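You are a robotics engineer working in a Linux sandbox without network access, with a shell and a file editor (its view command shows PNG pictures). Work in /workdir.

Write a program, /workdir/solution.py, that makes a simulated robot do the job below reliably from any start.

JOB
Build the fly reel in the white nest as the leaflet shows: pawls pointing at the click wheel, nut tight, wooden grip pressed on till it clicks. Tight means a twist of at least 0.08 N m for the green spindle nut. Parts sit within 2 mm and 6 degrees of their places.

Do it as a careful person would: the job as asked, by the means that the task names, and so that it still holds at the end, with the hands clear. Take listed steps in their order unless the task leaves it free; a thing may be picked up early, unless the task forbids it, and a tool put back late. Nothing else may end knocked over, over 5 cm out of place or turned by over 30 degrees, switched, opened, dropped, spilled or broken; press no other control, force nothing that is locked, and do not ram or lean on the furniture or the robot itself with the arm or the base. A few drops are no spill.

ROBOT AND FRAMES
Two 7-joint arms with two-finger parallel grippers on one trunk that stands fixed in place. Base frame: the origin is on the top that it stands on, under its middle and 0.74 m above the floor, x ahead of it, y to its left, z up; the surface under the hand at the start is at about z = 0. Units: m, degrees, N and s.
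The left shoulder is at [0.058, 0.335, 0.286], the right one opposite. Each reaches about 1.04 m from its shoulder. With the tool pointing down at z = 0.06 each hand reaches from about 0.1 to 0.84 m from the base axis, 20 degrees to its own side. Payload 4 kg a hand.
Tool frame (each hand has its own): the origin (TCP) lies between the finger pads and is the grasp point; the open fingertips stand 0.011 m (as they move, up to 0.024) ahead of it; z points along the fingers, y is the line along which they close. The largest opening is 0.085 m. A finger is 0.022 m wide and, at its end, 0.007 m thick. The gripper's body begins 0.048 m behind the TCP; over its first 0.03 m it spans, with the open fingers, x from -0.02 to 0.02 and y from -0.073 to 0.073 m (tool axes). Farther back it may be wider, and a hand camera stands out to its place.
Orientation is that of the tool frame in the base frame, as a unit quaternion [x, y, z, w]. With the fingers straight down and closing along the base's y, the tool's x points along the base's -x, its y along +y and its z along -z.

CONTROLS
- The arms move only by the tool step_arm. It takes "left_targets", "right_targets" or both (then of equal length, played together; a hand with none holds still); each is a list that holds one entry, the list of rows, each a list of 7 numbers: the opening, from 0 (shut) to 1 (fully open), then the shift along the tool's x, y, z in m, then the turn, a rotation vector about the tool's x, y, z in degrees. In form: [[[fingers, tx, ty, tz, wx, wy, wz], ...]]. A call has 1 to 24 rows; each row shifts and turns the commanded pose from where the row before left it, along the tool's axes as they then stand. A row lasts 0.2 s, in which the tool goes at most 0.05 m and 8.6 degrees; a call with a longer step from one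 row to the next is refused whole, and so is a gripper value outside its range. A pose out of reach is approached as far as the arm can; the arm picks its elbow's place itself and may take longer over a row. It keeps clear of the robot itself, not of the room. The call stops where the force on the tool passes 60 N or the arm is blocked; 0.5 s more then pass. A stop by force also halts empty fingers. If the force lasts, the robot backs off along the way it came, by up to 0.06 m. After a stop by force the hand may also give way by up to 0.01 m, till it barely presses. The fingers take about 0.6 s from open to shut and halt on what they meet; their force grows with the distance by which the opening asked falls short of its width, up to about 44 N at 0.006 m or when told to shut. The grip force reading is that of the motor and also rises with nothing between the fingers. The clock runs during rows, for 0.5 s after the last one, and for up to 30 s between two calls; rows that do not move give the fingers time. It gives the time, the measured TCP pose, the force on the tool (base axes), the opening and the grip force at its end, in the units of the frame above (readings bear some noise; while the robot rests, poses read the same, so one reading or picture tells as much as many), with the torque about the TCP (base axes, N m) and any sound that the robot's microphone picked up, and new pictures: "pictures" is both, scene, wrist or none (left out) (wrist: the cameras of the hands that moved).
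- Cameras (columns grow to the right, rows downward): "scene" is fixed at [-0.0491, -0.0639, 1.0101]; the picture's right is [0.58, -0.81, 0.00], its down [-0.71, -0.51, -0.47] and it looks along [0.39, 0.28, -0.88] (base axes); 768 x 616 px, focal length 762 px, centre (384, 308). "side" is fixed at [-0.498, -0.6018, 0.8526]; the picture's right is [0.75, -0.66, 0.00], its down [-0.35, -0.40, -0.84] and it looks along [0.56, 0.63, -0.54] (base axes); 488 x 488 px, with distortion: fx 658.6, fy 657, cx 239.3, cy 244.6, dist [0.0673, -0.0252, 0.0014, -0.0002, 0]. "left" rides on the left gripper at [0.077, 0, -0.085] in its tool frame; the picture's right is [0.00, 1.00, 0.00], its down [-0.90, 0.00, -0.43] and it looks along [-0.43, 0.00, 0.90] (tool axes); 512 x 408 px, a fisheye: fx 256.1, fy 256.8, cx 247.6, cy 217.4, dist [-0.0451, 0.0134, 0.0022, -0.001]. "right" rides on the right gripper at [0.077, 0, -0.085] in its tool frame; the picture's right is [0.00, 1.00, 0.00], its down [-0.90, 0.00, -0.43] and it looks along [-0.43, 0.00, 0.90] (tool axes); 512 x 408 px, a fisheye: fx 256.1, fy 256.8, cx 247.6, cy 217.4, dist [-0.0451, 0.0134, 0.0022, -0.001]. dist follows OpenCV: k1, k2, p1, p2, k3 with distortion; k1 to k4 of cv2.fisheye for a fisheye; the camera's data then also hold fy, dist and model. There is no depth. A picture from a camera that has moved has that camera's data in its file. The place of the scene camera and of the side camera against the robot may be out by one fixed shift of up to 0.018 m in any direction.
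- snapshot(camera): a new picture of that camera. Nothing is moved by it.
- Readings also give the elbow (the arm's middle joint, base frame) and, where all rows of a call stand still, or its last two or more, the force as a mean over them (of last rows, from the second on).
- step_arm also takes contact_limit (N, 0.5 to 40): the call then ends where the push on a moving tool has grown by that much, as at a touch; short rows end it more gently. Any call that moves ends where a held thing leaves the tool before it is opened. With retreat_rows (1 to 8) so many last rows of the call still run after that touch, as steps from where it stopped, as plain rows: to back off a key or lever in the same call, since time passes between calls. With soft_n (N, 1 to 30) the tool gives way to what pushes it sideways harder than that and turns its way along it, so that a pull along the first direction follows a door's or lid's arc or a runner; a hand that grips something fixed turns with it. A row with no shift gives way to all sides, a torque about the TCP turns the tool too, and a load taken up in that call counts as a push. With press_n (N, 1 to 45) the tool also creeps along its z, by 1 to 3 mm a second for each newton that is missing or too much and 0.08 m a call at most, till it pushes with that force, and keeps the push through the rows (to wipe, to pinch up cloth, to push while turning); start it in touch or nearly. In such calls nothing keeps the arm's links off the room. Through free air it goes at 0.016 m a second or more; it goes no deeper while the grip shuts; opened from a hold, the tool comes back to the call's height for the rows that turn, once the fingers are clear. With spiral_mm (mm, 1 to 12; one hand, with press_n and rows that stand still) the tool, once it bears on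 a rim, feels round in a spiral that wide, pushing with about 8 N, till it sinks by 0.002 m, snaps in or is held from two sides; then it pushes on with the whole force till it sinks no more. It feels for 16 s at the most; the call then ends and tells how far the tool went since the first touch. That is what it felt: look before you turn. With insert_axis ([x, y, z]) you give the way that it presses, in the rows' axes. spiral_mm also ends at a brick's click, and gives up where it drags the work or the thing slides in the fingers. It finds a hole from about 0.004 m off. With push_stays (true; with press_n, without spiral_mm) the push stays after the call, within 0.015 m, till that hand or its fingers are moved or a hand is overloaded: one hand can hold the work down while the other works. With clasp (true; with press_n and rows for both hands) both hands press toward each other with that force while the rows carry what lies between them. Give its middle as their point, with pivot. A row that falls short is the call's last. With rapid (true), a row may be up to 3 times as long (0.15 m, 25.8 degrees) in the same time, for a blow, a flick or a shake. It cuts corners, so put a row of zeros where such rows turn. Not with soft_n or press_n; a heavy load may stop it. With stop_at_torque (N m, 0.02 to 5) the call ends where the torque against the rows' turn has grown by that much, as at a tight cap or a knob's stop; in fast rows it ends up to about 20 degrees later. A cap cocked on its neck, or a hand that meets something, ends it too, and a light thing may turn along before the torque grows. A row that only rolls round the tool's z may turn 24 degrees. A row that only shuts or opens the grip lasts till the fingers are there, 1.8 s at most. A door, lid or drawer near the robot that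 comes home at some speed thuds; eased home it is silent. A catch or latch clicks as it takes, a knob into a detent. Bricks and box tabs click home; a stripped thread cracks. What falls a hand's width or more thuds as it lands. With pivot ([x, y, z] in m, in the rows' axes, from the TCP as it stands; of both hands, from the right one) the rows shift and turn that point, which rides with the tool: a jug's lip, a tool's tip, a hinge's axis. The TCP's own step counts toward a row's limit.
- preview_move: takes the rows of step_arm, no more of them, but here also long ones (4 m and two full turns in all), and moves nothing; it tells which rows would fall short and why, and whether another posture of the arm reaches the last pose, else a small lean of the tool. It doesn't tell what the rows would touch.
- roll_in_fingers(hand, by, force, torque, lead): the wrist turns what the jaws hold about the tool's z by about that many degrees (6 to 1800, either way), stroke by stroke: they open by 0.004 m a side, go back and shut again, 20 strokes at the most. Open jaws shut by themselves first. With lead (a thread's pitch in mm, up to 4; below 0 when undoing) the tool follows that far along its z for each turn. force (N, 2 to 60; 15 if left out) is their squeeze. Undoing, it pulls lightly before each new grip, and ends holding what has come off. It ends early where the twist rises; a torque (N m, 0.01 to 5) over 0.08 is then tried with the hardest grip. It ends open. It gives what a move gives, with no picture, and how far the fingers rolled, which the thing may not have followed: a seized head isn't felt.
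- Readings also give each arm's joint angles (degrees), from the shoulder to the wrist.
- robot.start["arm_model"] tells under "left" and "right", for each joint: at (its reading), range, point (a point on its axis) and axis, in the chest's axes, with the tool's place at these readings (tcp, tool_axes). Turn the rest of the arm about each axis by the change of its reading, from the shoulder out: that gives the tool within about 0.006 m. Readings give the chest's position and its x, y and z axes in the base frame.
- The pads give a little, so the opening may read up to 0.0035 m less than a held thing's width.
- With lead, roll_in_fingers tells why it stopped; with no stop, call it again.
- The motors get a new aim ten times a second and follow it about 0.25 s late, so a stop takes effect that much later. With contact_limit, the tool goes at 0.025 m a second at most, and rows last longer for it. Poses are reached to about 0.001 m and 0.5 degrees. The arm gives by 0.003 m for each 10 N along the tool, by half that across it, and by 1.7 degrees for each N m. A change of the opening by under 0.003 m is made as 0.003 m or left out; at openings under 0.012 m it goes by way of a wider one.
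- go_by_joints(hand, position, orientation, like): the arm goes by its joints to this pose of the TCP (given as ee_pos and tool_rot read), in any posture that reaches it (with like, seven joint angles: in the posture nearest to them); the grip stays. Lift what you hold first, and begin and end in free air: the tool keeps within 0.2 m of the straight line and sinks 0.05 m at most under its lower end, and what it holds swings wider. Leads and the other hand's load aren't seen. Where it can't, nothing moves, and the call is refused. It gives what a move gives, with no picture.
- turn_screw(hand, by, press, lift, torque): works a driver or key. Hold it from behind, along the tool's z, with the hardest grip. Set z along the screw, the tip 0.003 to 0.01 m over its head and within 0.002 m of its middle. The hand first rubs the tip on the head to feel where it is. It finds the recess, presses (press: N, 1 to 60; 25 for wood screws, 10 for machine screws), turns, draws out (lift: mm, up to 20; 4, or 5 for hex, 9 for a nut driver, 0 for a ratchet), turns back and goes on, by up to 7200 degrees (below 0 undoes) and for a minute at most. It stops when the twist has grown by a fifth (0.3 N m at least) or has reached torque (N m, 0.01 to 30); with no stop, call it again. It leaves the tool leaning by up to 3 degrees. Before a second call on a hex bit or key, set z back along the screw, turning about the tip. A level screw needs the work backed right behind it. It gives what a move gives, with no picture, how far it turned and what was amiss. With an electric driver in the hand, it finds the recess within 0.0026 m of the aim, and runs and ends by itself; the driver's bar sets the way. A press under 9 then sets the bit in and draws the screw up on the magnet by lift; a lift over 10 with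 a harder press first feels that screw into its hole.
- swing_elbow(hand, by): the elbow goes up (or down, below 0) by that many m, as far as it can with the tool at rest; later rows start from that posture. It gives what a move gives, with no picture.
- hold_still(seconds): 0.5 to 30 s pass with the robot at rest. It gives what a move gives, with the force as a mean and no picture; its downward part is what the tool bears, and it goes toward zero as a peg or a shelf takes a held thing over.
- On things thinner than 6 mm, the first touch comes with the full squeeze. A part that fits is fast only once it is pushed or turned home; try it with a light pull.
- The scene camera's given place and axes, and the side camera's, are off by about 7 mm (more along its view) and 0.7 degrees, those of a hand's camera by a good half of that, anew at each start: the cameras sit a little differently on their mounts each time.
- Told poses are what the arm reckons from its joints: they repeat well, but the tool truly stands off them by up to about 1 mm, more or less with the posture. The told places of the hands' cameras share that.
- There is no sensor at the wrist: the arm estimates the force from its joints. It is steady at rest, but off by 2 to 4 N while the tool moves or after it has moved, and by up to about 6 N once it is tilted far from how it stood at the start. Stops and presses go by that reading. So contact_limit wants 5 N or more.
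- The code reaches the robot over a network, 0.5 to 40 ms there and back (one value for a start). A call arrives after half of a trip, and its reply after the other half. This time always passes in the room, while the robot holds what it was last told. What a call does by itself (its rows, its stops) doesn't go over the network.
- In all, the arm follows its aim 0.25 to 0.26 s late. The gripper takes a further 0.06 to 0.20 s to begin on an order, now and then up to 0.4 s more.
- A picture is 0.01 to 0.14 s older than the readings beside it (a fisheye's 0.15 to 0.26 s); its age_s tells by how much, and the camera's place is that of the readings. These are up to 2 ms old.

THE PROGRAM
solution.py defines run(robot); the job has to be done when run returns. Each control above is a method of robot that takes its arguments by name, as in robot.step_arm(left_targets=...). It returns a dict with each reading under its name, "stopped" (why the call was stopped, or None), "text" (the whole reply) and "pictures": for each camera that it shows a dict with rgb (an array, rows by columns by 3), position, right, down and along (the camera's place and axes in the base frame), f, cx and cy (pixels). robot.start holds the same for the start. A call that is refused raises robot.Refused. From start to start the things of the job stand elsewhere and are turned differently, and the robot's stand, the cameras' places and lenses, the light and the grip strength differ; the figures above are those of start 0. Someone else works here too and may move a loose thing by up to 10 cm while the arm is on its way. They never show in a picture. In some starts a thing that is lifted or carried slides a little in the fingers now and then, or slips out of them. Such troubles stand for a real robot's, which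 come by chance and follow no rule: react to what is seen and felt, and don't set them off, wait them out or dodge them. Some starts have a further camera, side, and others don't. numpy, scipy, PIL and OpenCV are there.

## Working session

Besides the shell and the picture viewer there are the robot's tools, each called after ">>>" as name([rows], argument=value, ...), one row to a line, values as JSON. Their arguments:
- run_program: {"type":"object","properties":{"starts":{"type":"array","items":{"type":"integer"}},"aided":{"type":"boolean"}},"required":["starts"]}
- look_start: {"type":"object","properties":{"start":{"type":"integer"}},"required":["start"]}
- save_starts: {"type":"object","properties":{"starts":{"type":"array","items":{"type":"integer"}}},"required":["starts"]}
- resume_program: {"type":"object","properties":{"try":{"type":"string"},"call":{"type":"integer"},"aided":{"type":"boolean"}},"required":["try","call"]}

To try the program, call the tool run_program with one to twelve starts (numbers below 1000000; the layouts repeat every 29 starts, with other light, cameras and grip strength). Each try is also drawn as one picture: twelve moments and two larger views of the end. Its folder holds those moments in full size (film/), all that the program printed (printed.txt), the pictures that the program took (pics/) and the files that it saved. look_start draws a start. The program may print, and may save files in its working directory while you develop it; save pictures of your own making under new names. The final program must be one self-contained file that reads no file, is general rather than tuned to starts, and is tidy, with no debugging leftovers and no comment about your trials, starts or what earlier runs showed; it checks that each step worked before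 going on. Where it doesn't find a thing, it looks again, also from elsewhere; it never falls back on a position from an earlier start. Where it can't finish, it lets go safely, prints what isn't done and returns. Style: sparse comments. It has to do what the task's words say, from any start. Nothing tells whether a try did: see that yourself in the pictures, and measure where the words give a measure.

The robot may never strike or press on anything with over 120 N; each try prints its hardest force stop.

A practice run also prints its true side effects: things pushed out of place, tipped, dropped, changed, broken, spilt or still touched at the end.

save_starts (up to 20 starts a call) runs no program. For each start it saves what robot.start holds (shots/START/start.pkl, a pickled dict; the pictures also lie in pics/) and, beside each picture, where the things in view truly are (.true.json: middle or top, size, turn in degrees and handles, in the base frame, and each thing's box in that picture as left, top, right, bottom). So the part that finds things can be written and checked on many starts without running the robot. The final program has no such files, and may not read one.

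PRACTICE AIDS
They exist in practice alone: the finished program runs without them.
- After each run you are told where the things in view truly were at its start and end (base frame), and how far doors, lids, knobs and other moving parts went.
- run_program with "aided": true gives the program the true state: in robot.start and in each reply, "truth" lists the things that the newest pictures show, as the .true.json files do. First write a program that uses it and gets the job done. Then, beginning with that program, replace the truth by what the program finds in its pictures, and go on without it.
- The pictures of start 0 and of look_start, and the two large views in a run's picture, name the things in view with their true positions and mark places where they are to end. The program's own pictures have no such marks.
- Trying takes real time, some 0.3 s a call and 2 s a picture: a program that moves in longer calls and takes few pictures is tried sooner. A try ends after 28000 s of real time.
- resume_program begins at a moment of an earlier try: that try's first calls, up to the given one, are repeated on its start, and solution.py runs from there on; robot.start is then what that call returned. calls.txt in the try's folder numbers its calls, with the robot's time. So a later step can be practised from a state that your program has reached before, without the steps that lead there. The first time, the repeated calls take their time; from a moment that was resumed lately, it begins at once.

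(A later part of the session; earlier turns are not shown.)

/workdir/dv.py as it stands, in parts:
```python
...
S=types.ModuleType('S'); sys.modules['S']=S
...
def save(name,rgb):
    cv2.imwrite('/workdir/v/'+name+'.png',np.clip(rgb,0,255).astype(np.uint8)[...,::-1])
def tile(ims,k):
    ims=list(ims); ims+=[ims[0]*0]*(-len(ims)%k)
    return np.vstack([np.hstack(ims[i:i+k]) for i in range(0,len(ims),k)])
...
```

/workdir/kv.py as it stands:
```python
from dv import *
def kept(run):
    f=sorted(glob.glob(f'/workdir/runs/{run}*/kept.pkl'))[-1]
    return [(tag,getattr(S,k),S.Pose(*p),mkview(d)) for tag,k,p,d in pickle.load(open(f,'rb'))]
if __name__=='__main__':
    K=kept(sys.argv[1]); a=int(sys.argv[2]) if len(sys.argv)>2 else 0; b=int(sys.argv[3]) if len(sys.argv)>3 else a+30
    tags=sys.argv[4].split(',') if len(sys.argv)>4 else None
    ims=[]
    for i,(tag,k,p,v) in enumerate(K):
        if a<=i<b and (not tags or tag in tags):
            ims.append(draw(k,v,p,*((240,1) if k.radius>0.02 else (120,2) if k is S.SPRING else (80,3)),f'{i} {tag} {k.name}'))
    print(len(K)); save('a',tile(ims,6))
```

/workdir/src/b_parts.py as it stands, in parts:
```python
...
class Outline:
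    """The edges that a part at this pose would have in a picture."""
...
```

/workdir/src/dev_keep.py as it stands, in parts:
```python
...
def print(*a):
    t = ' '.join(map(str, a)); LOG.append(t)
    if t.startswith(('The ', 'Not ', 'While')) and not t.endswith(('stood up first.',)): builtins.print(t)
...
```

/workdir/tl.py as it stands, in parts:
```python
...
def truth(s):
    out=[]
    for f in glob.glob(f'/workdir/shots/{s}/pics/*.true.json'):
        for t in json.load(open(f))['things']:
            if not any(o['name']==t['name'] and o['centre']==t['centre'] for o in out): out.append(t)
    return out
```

>>> run_program(starts=[42,43,44], aided=true)

```text
start 42: the program ran to its end; ended at 525 s after 245 calls; force stops 0; side effects: none; picture: runs/028_start42/film.png
truly, at the start (base frame, m): fly reel frame middle [0.349, 0.294, 0.031], turned -21.0 degrees; bronze click wheel middle [0.149, 0.047, 0.004], turned 8.0 degrees; red pawl middle [0.081, 0.047, 0.004], turned -45.0 degrees; pawl spring middle [0.251, -0.156, 0.004], turned 53.0 degrees; small spool bearing middle [0.126, 0.142, 0.004], turned -66.0 degrees; red pawl middle [0.222, -0.103, 0.004], turned -153.0 degrees; pawl spring middle [0.205, -0.004, 0.004], turned 167.0 degrees; small spool bearing middle [0.44, 0.169, 0.004], turned -78.0 degrees; brass bearing spacer middle [0.041, 0.216, 0.007], turned 31.0 degrees; fly reel spool middle [0.33, -0.047, 0.02], turned 162.0 degrees; green spindle nut middle [0.224, 0.231, 0.007], turned 139.0 degrees; wooden grip middle [0.169, 0.218, 0.007], turned -67.0 degrees; fly reel leaflet middle [0.572, 0.108, 0.133], turned -88.0 degrees; knurled rotor nut middle [0.348, -0.243, 0.007], turned -88.0 degrees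; care kit leaflet middle [0.497, 0.666, 0.133], turned -88.0 degrees; winged drag nut middle [0.399, -0.292, 0.01], turned -88.0 degrees
truly, at the end (base frame, m): fly reel frame middle [0.292, 0.1, 0.042], turned -89.0 degrees; bronze click wheel middle [0.282, 0.101, 0.021], turned 38.0 degrees; red pawl middle [0.282, 0.122, 0.021], turned 99.0 degrees; pawl spring middle [0.279, 0.07, 0.018], turned -89.0 degrees; small spool bearing middle [0.301, 0.093, 0.018], turned -98.0 degrees; red pawl middle [0.282, 0.08, 0.019], turned -86.0 degrees; pawl spring middle [0.285, 0.132, 0.022], turned 90.0 degrees; small spool bearing middle [0.283, 0.1, 0.029], turned -76.0 degrees; brass bearing spacer middle [0.041, 0.216, 0.007], turned 31.0 degrees; fly reel spool middle [0.33, -0.047, 0.02], turned 162.0 degrees; green spindle nut middle [0.224, 0.231, 0.007], turned 139.0 degrees; wooden grip middle [0.169, 0.218, 0.007], turned -67.0 degrees; orange wax stick middle [0.119, 0.808, 0.028], turned -88.0 degrees; gear brush middle [0.049, 0.786, 0.045], turned -88.0 degrees; green cleaner flask middle [0.048, 0.842, 0.04], turned -88.0 degrees; yellow grease jar middle [0.051, 0.727, 0.021], turned -88.0 degrees
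The frame once more: it lay elsewhere.
The frame once more: it lay elsewhere.
The pawl once more: it had to be moved first.
The bearing once more: it is not on the spindle.
The bearing once more: it is not on the spindle.
The bearing once more: it lay elsewhere.
The bearing once more: it lay elsewhere.
The bearing once more: it was not where it had been seen.
The bearing once more: it was not where it had been seen.
The bearing once more: it lay elsewhere.
The bearing once more: it lay elsewhere.
The bearing once more: it lay elsewhere.
The bearing once more: it lay elsewhere.
Not done: the bearing could not be fitted. Still to fit: bearing, spacer, bearing, spool, nut, grip

start 43: the program ran to its end; ended at 258 s after 113 calls; force stops 0; side effects: none; picture: runs/028_start43/film.png
truly, at the start (base frame, m): fly reel frame middle [0.197, 0.36, 0.031], turned -71.0 degrees; bronze click wheel middle [0.137, 0.138, 0.004], turned -96.0 degrees; red pawl middle [0.155, -0.016, 0.004], turned -54.0 degrees; pawl spring middle [0.514, -0.071, 0.004], turned 2.0 degrees; small spool bearing middle [0.402, 0.398, 0.004], turned -15.0 degrees; red pawl middle [0.205, 0.007, 0.004], turned -159.0 degrees; pawl spring middle [0.243, -0.152, 0.004], turned -64.0 degrees; small spool bearing middle [0.37, 0.312, 0.004], turned 128.0 degrees; brass bearing spacer middle [0.467, 0.189, 0.007], turned 117.0 degrees; fly reel spool middle [0.34, -0.003, 0.02], turned -36.0 degrees; green spindle nut middle [0.317, 0.305, 0.007], turned -84.0 degrees; wooden grip middle [0.266, 0.169, 0.007], turned 90.0 degrees; knurled rotor nut middle [0.409, -0.167, 0.007], turned -85.0 degrees; winged drag nut middle [0.463, -0.213, 0.01], turned -85.0 degrees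; fly reel leaflet middle [0.614, 0.195, 0.133], turned -85.0 degrees; rusty bearing middle [0.339, -0.173, 0.006], turned -85.0 degrees
truly, at the end (base frame, m): fly reel frame middle [0.348, 0.174, 0.037], turned -84.0 degrees; bronze click wheel middle [0.34, 0.173, 0.016], turned -104.0 degrees; red pawl middle [0.342, 0.152, 0.014], turned -78.0 degrees; pawl spring middle [0.514, -0.071, 0.004], turned 2.0 degrees; small spool bearing middle [0.402, 0.398, 0.004], turned -15.0 degrees; red pawl middle [0.339, 0.193, 0.014], turned 100.0 degrees; pawl spring middle [0.243, -0.152, 0.004], turned -64.0 degrees; small spool bearing middle [0.37, 0.312, 0.004], turned 128.0 degrees; brass bearing spacer middle [0.467, 0.189, 0.007], turned 117.0 degrees; fly reel spool middle [0.34, -0.003, 0.02], turned -36.0 degrees; green spindle nut middle [0.317, 0.305, 0.007], turned -84.0 degrees; wooden grip middle [0.266, 0.169, 0.007], turned 90.0 degrees; orange wax stick middle [0.124, 0.87, 0.028], turned -85.0 degrees; gear brush middle [0.056, 0.845, 0.045], turned -85.0 degrees; pink swab carton middle [0.067, 0.711, 0.031], turned -85.0 degrees; yellow grease jar middle [0.061, 0.786, 0.021], turned -85.0 degrees
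The frame once more: it lay elsewhere.
The frame once more: it lay elsewhere.
Not done: the spring lies out of reach. Still to fit: spring, spring, bearing, spacer, bearing, spool, nut, grip

start 44: the program ran to its end; ended at 368 s after 175 calls; force stops 0; side effects: none; picture: runs/028_start44/film.png
truly, at the start (base frame, m): fly reel frame middle [0.38, 0.36, 0.031], turned 7.0 degrees; bronze click wheel middle [0.237, 0.056, 0.004], turned -106.0 degrees; red pawl middle [0.064, 0.057, 0.004], turned 4.0 degrees; pawl spring middle [0.269, 0.333, 0.004], turned -125.0 degrees; small spool bearing middle [0.191, 0.251, 0.004], turned -86.0 degrees; red pawl middle [0.211, 0.005, 0.004], turned 135.0 degrees; pawl spring middle [0.169, -0.066, 0.004], turned 172.0 degrees; small spool bearing middle [0.24, 0.242, 0.004], turned 180.0 degrees; brass bearing spacer middle [0.292, 0.404, 0.007], turned -15.0 degrees; fly reel spool middle [0.405, -0.019, 0.02], turned -38.0 degrees; green spindle nut middle [0.14, 0.258, 0.007], turned -118.0 degrees; wooden grip middle [0.18, 0.087, 0.007], turned -59.0 degrees; fly reel leaflet middle [0.602, 0.168, 0.133], turned -87.0 degrees; care kit leaflet middle [0.516, 0.725, 0.133], turned -87.0 degrees; knurled rotor nut middle [0.384, -0.187, 0.007], turned -87.0 degrees; rusty bearing middle [0.314, -0.19, 0.006], turned -87.0 degrees
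truly, at the end (base frame, m): fly reel frame middle [0.328, 0.156, 0.042], turned -87.0 degrees; bronze click wheel middle [0.318, 0.156, 0.022], turned -73.0 degrees; red pawl middle [0.318, 0.135, 0.021], turned -92.0 degrees; pawl spring middle [0.315, 0.124, 0.021], turned -87.0 degrees; small spool bearing middle [0.356, 0.15, 0.017], turned -97.0 degrees; red pawl middle [0.358, 0.166, 0.016], turned 128.0 degrees; pawl spring middle [0.32, 0.183, 0.02], turned 105.0 degrees; small spool bearing middle [0.318, 0.155, 0.03], turned 169.0 degrees; brass bearing spacer middle [0.292, 0.404, 0.007], turned -15.0 degrees; fly reel spool middle [0.405, -0.019, 0.02], turned -38.0 degrees; green spindle nut middle [0.14, 0.258, 0.007], turned -118.0 degrees; wooden grip middle [0.18, 0.087, 0.007], turned -59.0 degrees; orange wax stick middle [0.136, 0.86, 0.028], turned -87.0 degrees; gear brush middle [0.067, 0.836, 0.045], turned -87.0 degrees; yellow grease jar middle [0.07, 0.778, 0.021], turned -87.0 degrees; green cleaner flask middle [0.064, 0.892, 0.04], turned -87.0 degrees
The pawl once more: it had to be moved first.
The bearing once more: it is not on the spindle.
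Not done: the bearing stays 5 mm above its seat. Still to fit: bearing, spacer, bearing, spool, nut, grip
```

```bash
cd /workdir && sed -n '1,/state 11/p' runs/028_start42/log.txt | grep -v -E "^  (down)|preview" | cut -c1-170 | head -100
```

```text
== state 0 frame call 4
right fix [-0.14 -0.77  6.66] [-0.14  0.8   0.  ] nest [0.3 0.1 0. ] 1.6571812097425322 0.20568151929944634 5
   unwound [-58.9, 27.1, 19.9, 64.2, -8.7, 90.0, -38.3]
left fix [-4.9  -0.36  2.23] [-0.38  0.61  0.3 ] nest [0.3 0.1 0. ] 1.5157400574501025 0.19616758557544434 5
stock 12 / 12 [('fram', 346, 286, 0, 0.52), ('spoo', 330, -47, 0, 0.96), ('clic', 149, 47, 0, 0.69), ('nut', 223, 231, 0, 0.67), ('bear', 439, 168, 0, 0.92), ('bear', 125
plan frame left [114.  -0.] [47. -0.] 0.1
  seen [ 0.11 -0.44] 0.0 0.57
  seen [-51.62  19.37] -2.9 0.65
The frame once more: it lay elsewhere.
== state 1 frame call 48
plan frame left [126. -15.] [ 62. -15.] 1.1
  seen [-38.55  13.47] -0.9 0.62
The frame once more: it lay elsewhere.
== state 2 frame call 51
plan frame left [ 5. 15.] [-58.  15.] 1.5
  seen [0.45 0.07] -0.3 0.51
  seen [-0.32 -0.17] -0.1 0.46
  closed 0.0076 0.38 [ 0.16 -0.29  0.54] -0.3
  carried 0.0076 0.37 [0.27 0.   0.  ] -0.1
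  lowered [-0.35  0.09  2.82] True [ 0.1 -1.8  1.7] 
  placed [-0.34 -0.  ] 0.4 0.46
== state 3 click wheel call 63
plan click wheel left [255.  -0.] [-73.  -0.] 0.0
  seen [ 0.24 -0.15] 0.0 0.66
  seen [ 0.1  -0.17] 0.0 0.48
  closed 0.0224 0.34 [ 0.19 -0.26 -0.25] -0.0
  carried 0.0224 0.44 [-0.15  0.1  -0.  ] -0.0
  base [-0.32 -0.  ] 0.0 0.41
  lowered [ 0.21 -0.11  2.87] True [ 0.3 -1.1  1. ] 
  base [-0.14  0.7 ] 0.16 0.44
  placed [-0.22 -0.14] 0.0 0.56
== state 4 pawl call 75
plan pawl left [205.  -0.] [-88.  -0.] 3.2
  seen [ 0.74 -0.4 ] 0.9 0.72
  seen [0.23 0.11] 0.0 0.55
  closed 0.012 0.29 [-0.03  0.15  0.25] -1.8
  carried 0.012 0.31 [ 0.35 -0.09  0.  ] 2.2
  base [ 0.42 -0.37] 0.27 0.27
  lowered [ 0.51 -0.59 -0.05] False [ 0.4 -0.9  1.1] 
  base [ 0.   -0.09] 0.16 0.29
  placed [-0.02 -0.22] -5.1 0.85
  TURNED -5.1
== state 5 pawl call 87
plan pawl left [-13.  30.] [ 0. 30.] 7.1
  seen [-0.32 -0.23] -0.9 0.66
  seen [ 0.02 -0.23] 0.0 0.44
  closed 0.012 0.22 [-0.75 -0.34 -0.  ] -1.9
  carried 0.012 0.25 [ 0.52 -0.    0.  ] 1.0
  lowered [-0.15  0.34  2.75] True [-0.3 -3.   0. ] 
  seen [-0.19  0.19] -1.2 0.59
The pawl once more: it had to be moved first.
== state 6 pawl call 99
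plan pawl right [-31.  -0.] [93. -0.] 5.0
  seen [-0.19 -0.15] 0.9 0.67
  seen [ 0.13 -0.27] 0.0 0.49
  closed 0.012 0.21 [ 0.63 -0.1   0.11] 0.1
  carried 0.012 0.21 [ 0.1   0.06 -0.  ] -1.7
  base [-0.19 -0.75] -0.13 0.27
  lowered [ 0.54  0.17 -0.28] False [ 0.   1.4 -1.4] 
  base [ 0.14 -0.58] 0.0 0.3
  placed [-0.46 -0.  ] 0.9 0.78
== state 7 spring call 116
plan spring right [93. -0.] [18. -0.] 3.9
  seen [-0.38  0.58] 0.0 0.65
  seen [0.3  0.25] 0.2 0.51
  closed 0.0108 0.32 [-0.11 -0.26  0.78] 2.4
  carried 0.0108 0.49 [ 0.33  0.21 -0.  ] -1.5
  base [-0.62  0.2 ] 0.69 0.16
  lowered [0.78 0.27 2.28] False [ 0.6 -0.3  3. ] 
  base [-0.35 -0.53] 0.16 0.35
  placed [-1.15 -0.21] -1.2 0.66
== state 8 spring call 129
plan spring right [-21.  -0.] [198.  -0.] 5.1
  seen [ 0.57 -1.58] -0.2 0.65
  seen [-0.58  0.12] 0.5 0.61
  closed 0.0108 0.36 [-0.45 -0.15 -1.42] 2.5
  carried 0.0104 0.28 [-0.15 -0.06  0.  ] -0.0
  base [1.3  1.37] -0.14 0.23
  lowered [-0.01 -0.03  0.08] False [-0.2  1.4  0.4] 
  base [0.26 0.15] 0.0 0.36
  placed [-0.94 -0.14] -1.1 0.56
== state 9 bearing call 142
plan bearing right [180.  -0.] [183.  -0.] 1.8
  seen [0.23 0.23] 0.0 0.91
  seen [ 0.16 -0.1 ] 0.0 0.92
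  closed 0.0156 0.66 [-0.73 -0.17  0.78] 0.2
  carried 0.0156 0.52 [-0.   -0.06  0.  ] -0.0
  base [ 0.08 -0.42] -0.41 0.38
  lowered [-0.59  0.11 40.58] True [1.  0.2 0.4] 
  pressed 40 28.9 [  0.58   1.06 -12.68] True [-0.5 -0.2  2.2] 
  pressed 52 0.5 [ -0.02   1.16 -31.4 ] True [ 0.2 -0.3  2.7] 
  base [-4.76 -0.03] 1.78 0.08
  placed [ 2.48 -1.94] 0.0 0.11
The bearing once more: it is not on the spindle.
== state 10 bearing call 161
plan bearing right [210.  -0.] [182.  -0.] 1.8
  seen [-0.09 -0.32] 0.0 0.66
  seen [ 0.1  -0.23] 0.0 0.85
  closed 0.016 0.66 [-0.22 -0.19  0.46] 0.1
  carried 0.016 0.41 [-0.06 -0.09  0.  ] -0.0
```

```bash
cd /workdir && cat > /tmp/l.py <<'EOF'
import sys; sys.path.insert(0,'/workdir')
from kv import *
K=kept('028_start42')
ims=[]
for t,k,p,v in K[:4]:
    im=np.clip(v.rgb,0,255).astype(np.uint8).copy()
    for q in S.Outline(k,v,p).uv: cv2.circle(im,tuple(np.round(q).astype(int).tolist()),0,(255,0,255),-1)
    ims.append(im); print(v.hand.p, [(x['centre'],x['yaw']) for x in v.truth if 'reel frame' in x['name']])
save('a',tile(ims[:3],3))
for s in (0,1,2,14):
    print([(t['name'],t['centre'],t['size'],t['yaw'],t.get('tilt')) for t in truth(s) if 'leaflet' in t['name'] or 'nest' in t['name']])
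EOF
python3 /tmp/l.py
```

```text
[0.3459 0.287  0.1327] [([0.349, 0.294, 0.031], -21.0)]
[0.3457 0.2868 0.0921] [([0.261, 0.326, 0.031], -25.0)]
[0.2952 0.3038 0.1326] [([0.261, 0.326, 0.031], -25.0)]
[0.2579 0.3197 0.1332] [([0.261, 0.326, 0.031], -25.0)]
[('care kit leaflet', [0.448, 0.838, 0.133], [0.42, 0.193, 0.265], -84.0, 0)]
[('fly reel leaflet', [0.613, 0.218, 0.133], [0.42, 0.193, 0.265], -92.0, 0), ('care kit leaflet', [0.588, 0.707, 0.133], [0.42, 0.193, 0.265], -94.0, 0)]
[('care kit leaflet', [0.62, 0.618, 0.133], [0.42, 0.193, 0.265], -95.0, 0), ('fly reel leaflet', [0.627, 0.055, 0.133], [0.42, 0.193, 0.265], -95.0, 0)]
[('fly reel leaflet', [0.614, 0.195, 0.133], [0.42, 0.193, 0.265], -85.0, 0)]
```

View /workdir/v/a.png

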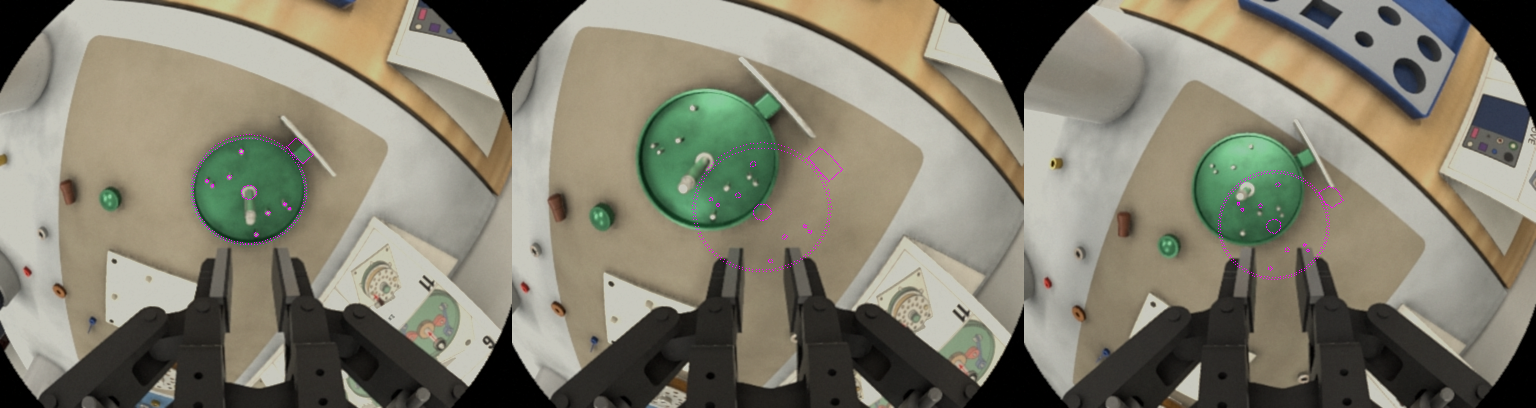

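```bash
cd /workdir && wc -l src/*.py && cat src/a_core.py
```

```text
  379 src/a_core.py
  223 src/b_parts.py
  242 src/c_cell.py
  421 src/d_job.py
    7 src/dev_exp.py
   54 src/dev_keep.py
   15 src/dev_survey.py
 1341 total
"""Builds the fly reel in the white nest, in the leaflet's order."""
import itertools
import math
from dataclasses import dataclass, field

import cv2
import numpy as np
from scipy.optimize import least_squares
from scipy.spatial import cKDTree
from scipy.spatial.transform import Rotation

MM = 0.001
UP = np.array([0.0, 0.0, 1.0])

# Nest axes: x towards the frame's foot, y to the left. Sizes in m.
SCREWS = np.array([[60, 58, 6.4], [60, -58, 6.4], [-60, -58, 6.4], [-60, 58, 6.4]]) * MM
PEGS = np.array([[51.6, 10.6], [51.6, -10.6], [-16.6, 52.8], [-16.6, -52.8], [-57, 0]]) * MM
PLATE_TOP = 6 * MM
SEAT = np.array([-2.4 * MM, 0, PLATE_TOP])
TRAVEL_Z = 0.105
STIFFNESS = 2000.0  # of the arm along the tool, in N/m


class Trouble(Exception):
    """A step that cannot be finished."""


    """A part is not where or as it should be; the step starts over."""


def wrap(deg):
    return (deg + 180.0) % 360.0 - 180.0


def heading(v):
    return math.degrees(math.atan2(v[1], v[0]))


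def toward(deg):
    return np.array([math.cos(math.radians(deg)), math.sin(math.radians(deg)), 0.0])


def rot_z(deg):
    c, s, _ = toward(deg)
    return np.array([[c, -s, 0], [s, c, 0], [0, 0, 1.0]])


def rot_y(deg):
    c, s, _ = toward(deg)
    return np.array([[c, 0, s], [0, 1.0, 0], [-s, 0, c]])


def flat(v):
    return float(np.hypot(v[0], v[1]))


def at_height(p, z):
    return np.array([p[0], p[1], z])


@dataclass
class Pose:
    p: np.ndarray
    R: np.ndarray

    def __matmul__(self, other):
        if isinstance(other, Pose):
            return Pose(self.p + self.R @ other.p, self.R @ other.R)
        return np.asarray(other, float) @ self.R.T + self.p

    def inv(self):
        return Pose(-self.R.T @ self.p, self.R.T)

    def shifted(self, d):
        return Pose(self.p + d, self.R)

    @property
    def yaw(self):
        return heading(self.R[:, 0])


def placed(p, yaw=0.0):
    return Pose(np.array(p, float), rot_z(yaw))


def raised(pose, by):
    return pose.shifted(UP * by)


def hand_pose(p, az, lean=0.0):
    """Fingers down, the camera on the side az; a lean above 0 lowers the camera."""
    return Pose(np.array(p, float), rot_z(az) @ rot_y(lean) @ np.diag([1.0, -1.0, -1.0]))


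def hand_angles(pose):
    az = heading(pose.R[:, 1]) + 90.0
    return az, math.degrees(math.atan2(-pose.R[2, 0], -pose.R[2, 2]))


def nudged(pose, six):
    return pose @ Pose(np.asarray(six[:3]), Rotation.from_rotvec(six[3:]).as_matrix())


def tip_reach(width):
    """How far the fingertips stand ahead of the TCP."""
    return float(np.interp(width, [0, 0.017, 0.03, 0.051, 0.085], [0.0242, 0.0242, 0.0235, 0.0209, 0.0113]))


class View:
    """A picture of a hand's fisheye camera."""

    def __init__(self, picture, fix, gains):
        axes = np.array([picture['right'], picture['down'], picture['along']], float).T
        self.told = Pose(np.array(picture['position'], float), Rotation.from_matrix(axes).as_matrix())
        self.pose = nudged(self.told, fix)
        self.rgb = picture['rgb'].astype(np.float32) * np.float32(gains)
        self.f = np.array([picture['f'], picture.get('fy', picture['f'])])
        self.c = np.array([picture['cx'], picture['cy']])
        self.k = np.r_[np.asarray(picture['dist'], float)[3::-1], 1.0]

    def project(self, points, pose=None):
        pose = pose or self.pose
        q = (np.asarray(points, float) - pose.p) @ pose.R
        r = np.hypot(q[..., 0], q[..., 1]) + 1e-12
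        t = np.arctan2(r, q[..., 2])
        return q[..., :2] * (t * np.polyval(self.k, t * t) / r)[..., None] * self.f + self.c

    def sees(self, points, edge=6):
        uv = self.project(points)
        h, w = self.rgb.shape[:2]
        inside = (uv[..., 0] > edge) & (uv[..., 0] < w - edge) & (uv[..., 1] > edge) & (uv[..., 1] < h - edge)
        return inside & (np.linalg.norm((uv - self.c) / self.f, axis=-1) < 0.97)

    def sample(self, points, image=None):
        uv = self.project(points).astype(np.float32)
        image = self.rgb if image is None else image
        grid = uv.reshape(-1, uv.shape[-2], 2)
        out = cv2.remap(image, grid[..., 0], grid[..., 1], cv2.INTER_LINEAR, borderMode=cv2.BORDER_REPLICATE)
        return out.reshape(uv.shape[:-1] + image.shape[2:])


def plan_grid(centre, half, step):
    g = np.arange(-round(half / step), round(half / step) + 1) * step
    x, y = np.meshgrid(g, g)
    return np.stack([x, y, np.zeros_like(x)], -1) + centre


def disc(radius):
    return cv2.getStructuringElement(cv2.MORPH_ELLIPSE, (2 * radius + 1, 2 * radius + 1))


class Arm:
    def __init__(self, robot, side):
        self.robot, self.side = robot, side
        self.sign = 1.0 if side == 'left' else -1.0
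        self.shoulder = np.array(robot.start['chest position']) + robot.start['arm_model'][side]['point'][1]
        self.fix = np.zeros(6)
        self.gains = np.ones(3)
        self.mounts = []
        self.opening = 0.085
        self.parked = False
        self.nest = None
        self.heard = ''
        self.read(robot.start)
        self.aim, self.steady = self.pose, 0

    def read(self, reply):
        self.reply = reply
        self.pose = Pose(np.array(reply[self.side + '_ee_pos']),
                         Rotation.from_quat(reply[self.side + '_tool_rot']).as_matrix())
        self.width = reply[self.side + '_grip_width']
        self.force = np.array(reply[self.side + '_wrist_force'])
        self.joints = reply[self.side + '_joint angles']
        self.heard += str(reply.get('heard') or '')

    def slack(self, pose):
        """How far the wrist is from the nearest and the farthest that the elbow allows."""
        stretch = np.linalg.norm(pose @ [0, 0, -0.31] - self.shoulder)
        return min(stretch - 0.243, 0.722 - stretch)

    def twist(self, pose):
        """The camera's side against the arm's direction; the wrist cannot go round through 180."""
        return wrap(hand_angles(pose)[0] - heading(pose.p - self.shoulder))

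    def rows(self, poses, step=0.045, turn=8.0, start=None):
        rows, last = [], start or self.aim
        for goal in poses:
            (az0, lean0), (az1, lean1) = hand_angles(last), hand_angles(goal)
            swing = wrap(az1 - az0)
            n = max(1, math.ceil(max(np.linalg.norm(goal.p - last.p) / step, math.hypot(swing, lean1 - lean0) / turn)))
            first = last
            for k in np.arange(1, n + 1) / n:
                pose = goal if k == 1 else hand_pose(first.p + k * (goal.p - first.p), az0 + k * swing,
                                                     lean0 + k * (lean1 - lean0))
                d = last.inv() @ pose
                rows.append([min(1.0, self.opening / 0.085), *d.p, *Rotation.from_matrix(d.R).as_rotvec(degrees=True)])
                last = pose
        return [[float(v) for v in row] for row in rows]

    def can_follow(self, poses):
        rows = self.rows(poses, step=0.15, turn=45.0)
        if len(rows) > 24:
            rows = self.rows(poses, step=0.5, turn=90.0)
        text = self.robot.preview_move(**{self.side + '_targets': [rows]})['text']
        if 'short' in text: print('   preview', len(rows), text[:260])  # dev
        return 'short' not in text

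    def move(self, *poses, step=0.045, rest=0, look=False, **options):
        """Goes through the poses; tells whether the hand got there."""
        rows = self.rows(poses, step) + [[min(1.0, self.opening / 0.085)] + [0.0] * 6] * max(rest, 2 * look)
        goal = poses[-1] if poses else self.aim
        self.parked = False
        for i in range(0, len(rows), 24):
            if look and i + 24 >= len(rows):
                options['pictures'] = 'wrist'
            self.read(self.robot.step_arm(**{self.side + '_targets': [rows[i:i + 24]]}, **options))
            short = self.reply['stopped'] or 'out of reach' in self.reply['text']
            if short:
                break
        miss = goal.inv() @ self.pose
        there = not short and np.linalg.norm(miss.p) < 0.007 and np.trace(miss.R) > 2.997
        if 'contact_limit' in options:
            self.aim = Pose(at_height(goal.p, self.pose.p[2]), goal.R) if short else goal
        elif there:
            # The commanded pose is only reckoned; the readings pull that reckoning into line.
            self.steady += 1
            share = max(1 / (self.steady + 1), 0.15) * (np.linalg.norm(self.force) < 4 or self.steady < 3)
            self.aim = nudged(goal, share * np.r_[miss.p, Rotation.from_matrix(miss.R).as_rotvec()])
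        else:
            print('   SHORT', goal.p * 1000, np.round(hand_angles(goal)), self.pose.p * 1000, np.round(hand_angles(self.pose)), self.force, self.joints, extras(self.reply))  # dev
            self.follow()
        return there

    def follow(self, reply=None):
        """Takes the measured pose as the commanded one, after a move that the robot led itself."""
        self.read(reply or self.reply)
        self.aim, self.steady = self.pose, 0

    def unwind(self, pose):
        """Goes by the joints to a pose in free air, with the elbow upright."""
        like = [-self.sign * heading(pose.p - self.shoulder), 20, 0, 85, 0, 75, -self.sign * self.twist(pose)]
        try:
            self.follow(self.robot.go_by_joints(hand=self.side, position=pose.p.tolist(), like=like,
                                                orientation=Rotation.from_matrix(pose.R).as_quat().tolist()))
        except self.robot.Refused:
            print(f'The {self.side} arm keeps its posture.')
        print('   unwound', self.joints)  # dev

    def feel_round(self):
        """Lets the held part search for its hole with a light push."""
        self.follow(self.robot.step_arm(**{self.side + '_targets': [[[0.0] * 7] * 3]}, press_n=8, spiral_mm=3))
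        print('   spiral', extras(self.reply), self.force)  # dev
        for _ in range(3):
            if self.force[2] > 3:
                self.move(raised(self.aim, self.force[2] / STIFFNESS), rest=1)
                self.follow()

    def view(self):
        picture = (self.reply.get('pictures') or {}).get(self.side)
        if picture is None or self.reply['stopped']:
            self.move(rest=1)
            picture = self.robot.snapshot(camera=self.side)['pictures'][self.side]
        view = View(picture, self.fix, self.gains)
        view.truth = self.reply.get('truth')  # dev
        mount = view.told.inv() @ self.pose
        self.mounts.append(np.r_[mount.p, Rotation.from_matrix(mount.R).as_rotvec()])
        view.hand = nudged(view.told, np.median(self.mounts, axis=0))
        return view

    def look(self, *poses):
        self.move(*poses, look=True)
        return self.view()

    def jaws(self, opening, look=False):
        self.opening = opening
        self.move(rest=6, look=look)

    def ease(self):
        """Takes back the part of the last push that the hand could not follow."""
        if self.pose.p[2] > self.aim.p[2] + MM:
            self.move(Pose(at_height(self.aim.p, self.pose.p[2]), self.aim.R))

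    def turning(self, start, goal, fresh):
        """Poses that turn the hand on the spot to the goal's orientation, the way the wrist can go."""
        now = self.twist(start)
        if fresh:
            guess = -self.sign * self.joints[6] / 0.8
            now = guess + wrap(now - guess)
        (az0, lean0), (az1, lean1) = hand_angles(start), hand_angles(goal)
        drift = wrap(heading(goal.p - self.shoulder) - heading(start.p - self.shoulder))
        swing = self.twist(goal) + drift - now
        if abs(now + wrap(swing) - drift) < 190:
            swing = min(swing, wrap(swing), key=abs)
        n = max(1, math.ceil(abs(swing) / 90))
        return [hand_pose(start.p, az0 + swing * k / n, lean0 + (lean1 - lean0) * k / n) for k in range(1, n + 1)]


def screw_spots(view, points):
    """Where the picture shows the nest's dark screw heads near these points."""
    grey = view.rgb.mean(2)
    dark = (grey < 0.55 * cv2.morphologyEx(grey, cv2.MORPH_CLOSE, disc(11))).astype(np.uint8)
    _, labels, stats, centres = cv2.connectedComponentsWithStats(dark)
    rows, columns = np.indices(grey.shape)
    found = {}
    for j, point in enumerate(points):
        scale = view.f[0] / np.linalg.norm(point - view.pose.p)
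        if not view.sees(point, 12):
            continue
        off = np.linalg.norm(centres - view.project(point), axis=1)
        area = stats[:, 4] / (math.pi * (0.004 * scale) ** 2)
        off[(area < 0.3) | (area > 1.7)] = 1e9
        if off.min() > 0.02 * scale:
            continue
        core = (labels == off.argmin()).astype(np.uint8)
        patch = cv2.dilate(core, disc(2))
        around = grey[cv2.dilate(patch, disc(1)) > patch]
        if around.min() > 0.65 * np.median(around):
            light, low = 0.9 * np.median(around), 1.2 * np.percentile(grey[core > 0], 30)
            weight = np.clip((light - grey) / (light - low), 0, 1) * patch
            found[j] = np.array([(weight * columns).sum(), (weight * rows).sum()]) / weight.sum()
    return found


def find_nest(view):
    grid = plan_grid(at_height(view.pose.p, SCREWS[0, 2]), 0.42, 0.0015)
    grey = view.sample(grid).mean(2) * view.sees(grid)
    light = cv2.morphologyEx(grey, cv2.MORPH_CLOSE, disc(6))
    dark = (grey < 0.62 * light) & (light > 0.7 * np.percentile(grey, 95))
    _, _, stats, centres = cv2.connectedComponentsWithStats(dark.astype(np.uint8))
    spots = [grid[0, 0] + np.r_[c * 0.0015, 0] for c, s in zip(centres, stats) if 8 < s[4] < 70 and max(s[2:4]) < 14]
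    if len(spots) < 3:
        return None
    spots = np.array(spots)
    inner = plan_grid(UP * PLATE_TOP, 0.045, 0.005)
    best = (0, None)
    for a, b in itertools.permutations(spots, 2):
        if abs(flat(a - b) - 0.118) > 0.009:
            continue
        yaw = heading(a - b) - 90
        nest = placed(at_height((a + b) / 2 - 0.06 * toward(yaw), 0), yaw)
        hits = (np.linalg.norm((nest @ SCREWS)[:, None] - spots, axis=2).min(1) < 0.008).sum()
        face = view.sample(nest @ inner).mean(2)
        if hits < 3 or np.percentile(face, 20) < 0.8 * np.median(face):
            continue
        score = hits + np.median(face) / 100
        if score > best[0]:
            best = (score, nest)
    return best[1]


def peg_shade(views, nest):
    """How much darker the plate is where this pose of the nest has its pegs."""
    feet = np.c_[PEGS, np.full(len(PEGS), PLATE_TOP + 2 * MM)][:, None] + plan_grid(0, 0.002, 0.001).reshape(-1, 3)
    shade = []
    for view in views:
        grey = view.rgb.mean(2)
        ratio = grey / (cv2.morphologyEx(grey, cv2.MORPH_CLOSE, disc(14)) + 1)
        shade.append(1 - view.sample(nest @ feet, ratio).mean(1))
    return np.median(shade, axis=0).mean()


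def fit_mount(views, nest):
    """The camera's true seat on the hand and the nest's pose, from the screws in several pictures."""
    def misses(x, seen):
        screws = placed(at_height(x[6:8], 0), x[8]) @ SCREWS
        out = [v.project(screws[j], nudged(v.told, x[:6])) - uv for v, spots in seen for j, uv in spots.items()]
        return np.r_[np.ravel(out), x[:3] * 40, x[3:6] * 20]

    x = np.r_[np.zeros(6), nest.p[:2], nest.yaw]
    for _ in range(2):
        for view in views:
            view.pose = nudged(view.told, x[:6])
        seen = [(v, screw_spots(v, placed(at_height(x[6:8], 0), x[8]) @ SCREWS)) for v in views]
        if sum(len(spots) >= 3 for _, spots in seen) < 3:
            return None
        fit = least_squares(misses, x, args=(seen,), loss='soft_l1', f_scale=0.5, x_scale=[MM] * 8 + [0.1])
        x = fit.x
    return x[:6], placed(at_height(x[6:8], 0), x[8]), float(np.percentile(np.abs(fit.fun), 80))
```

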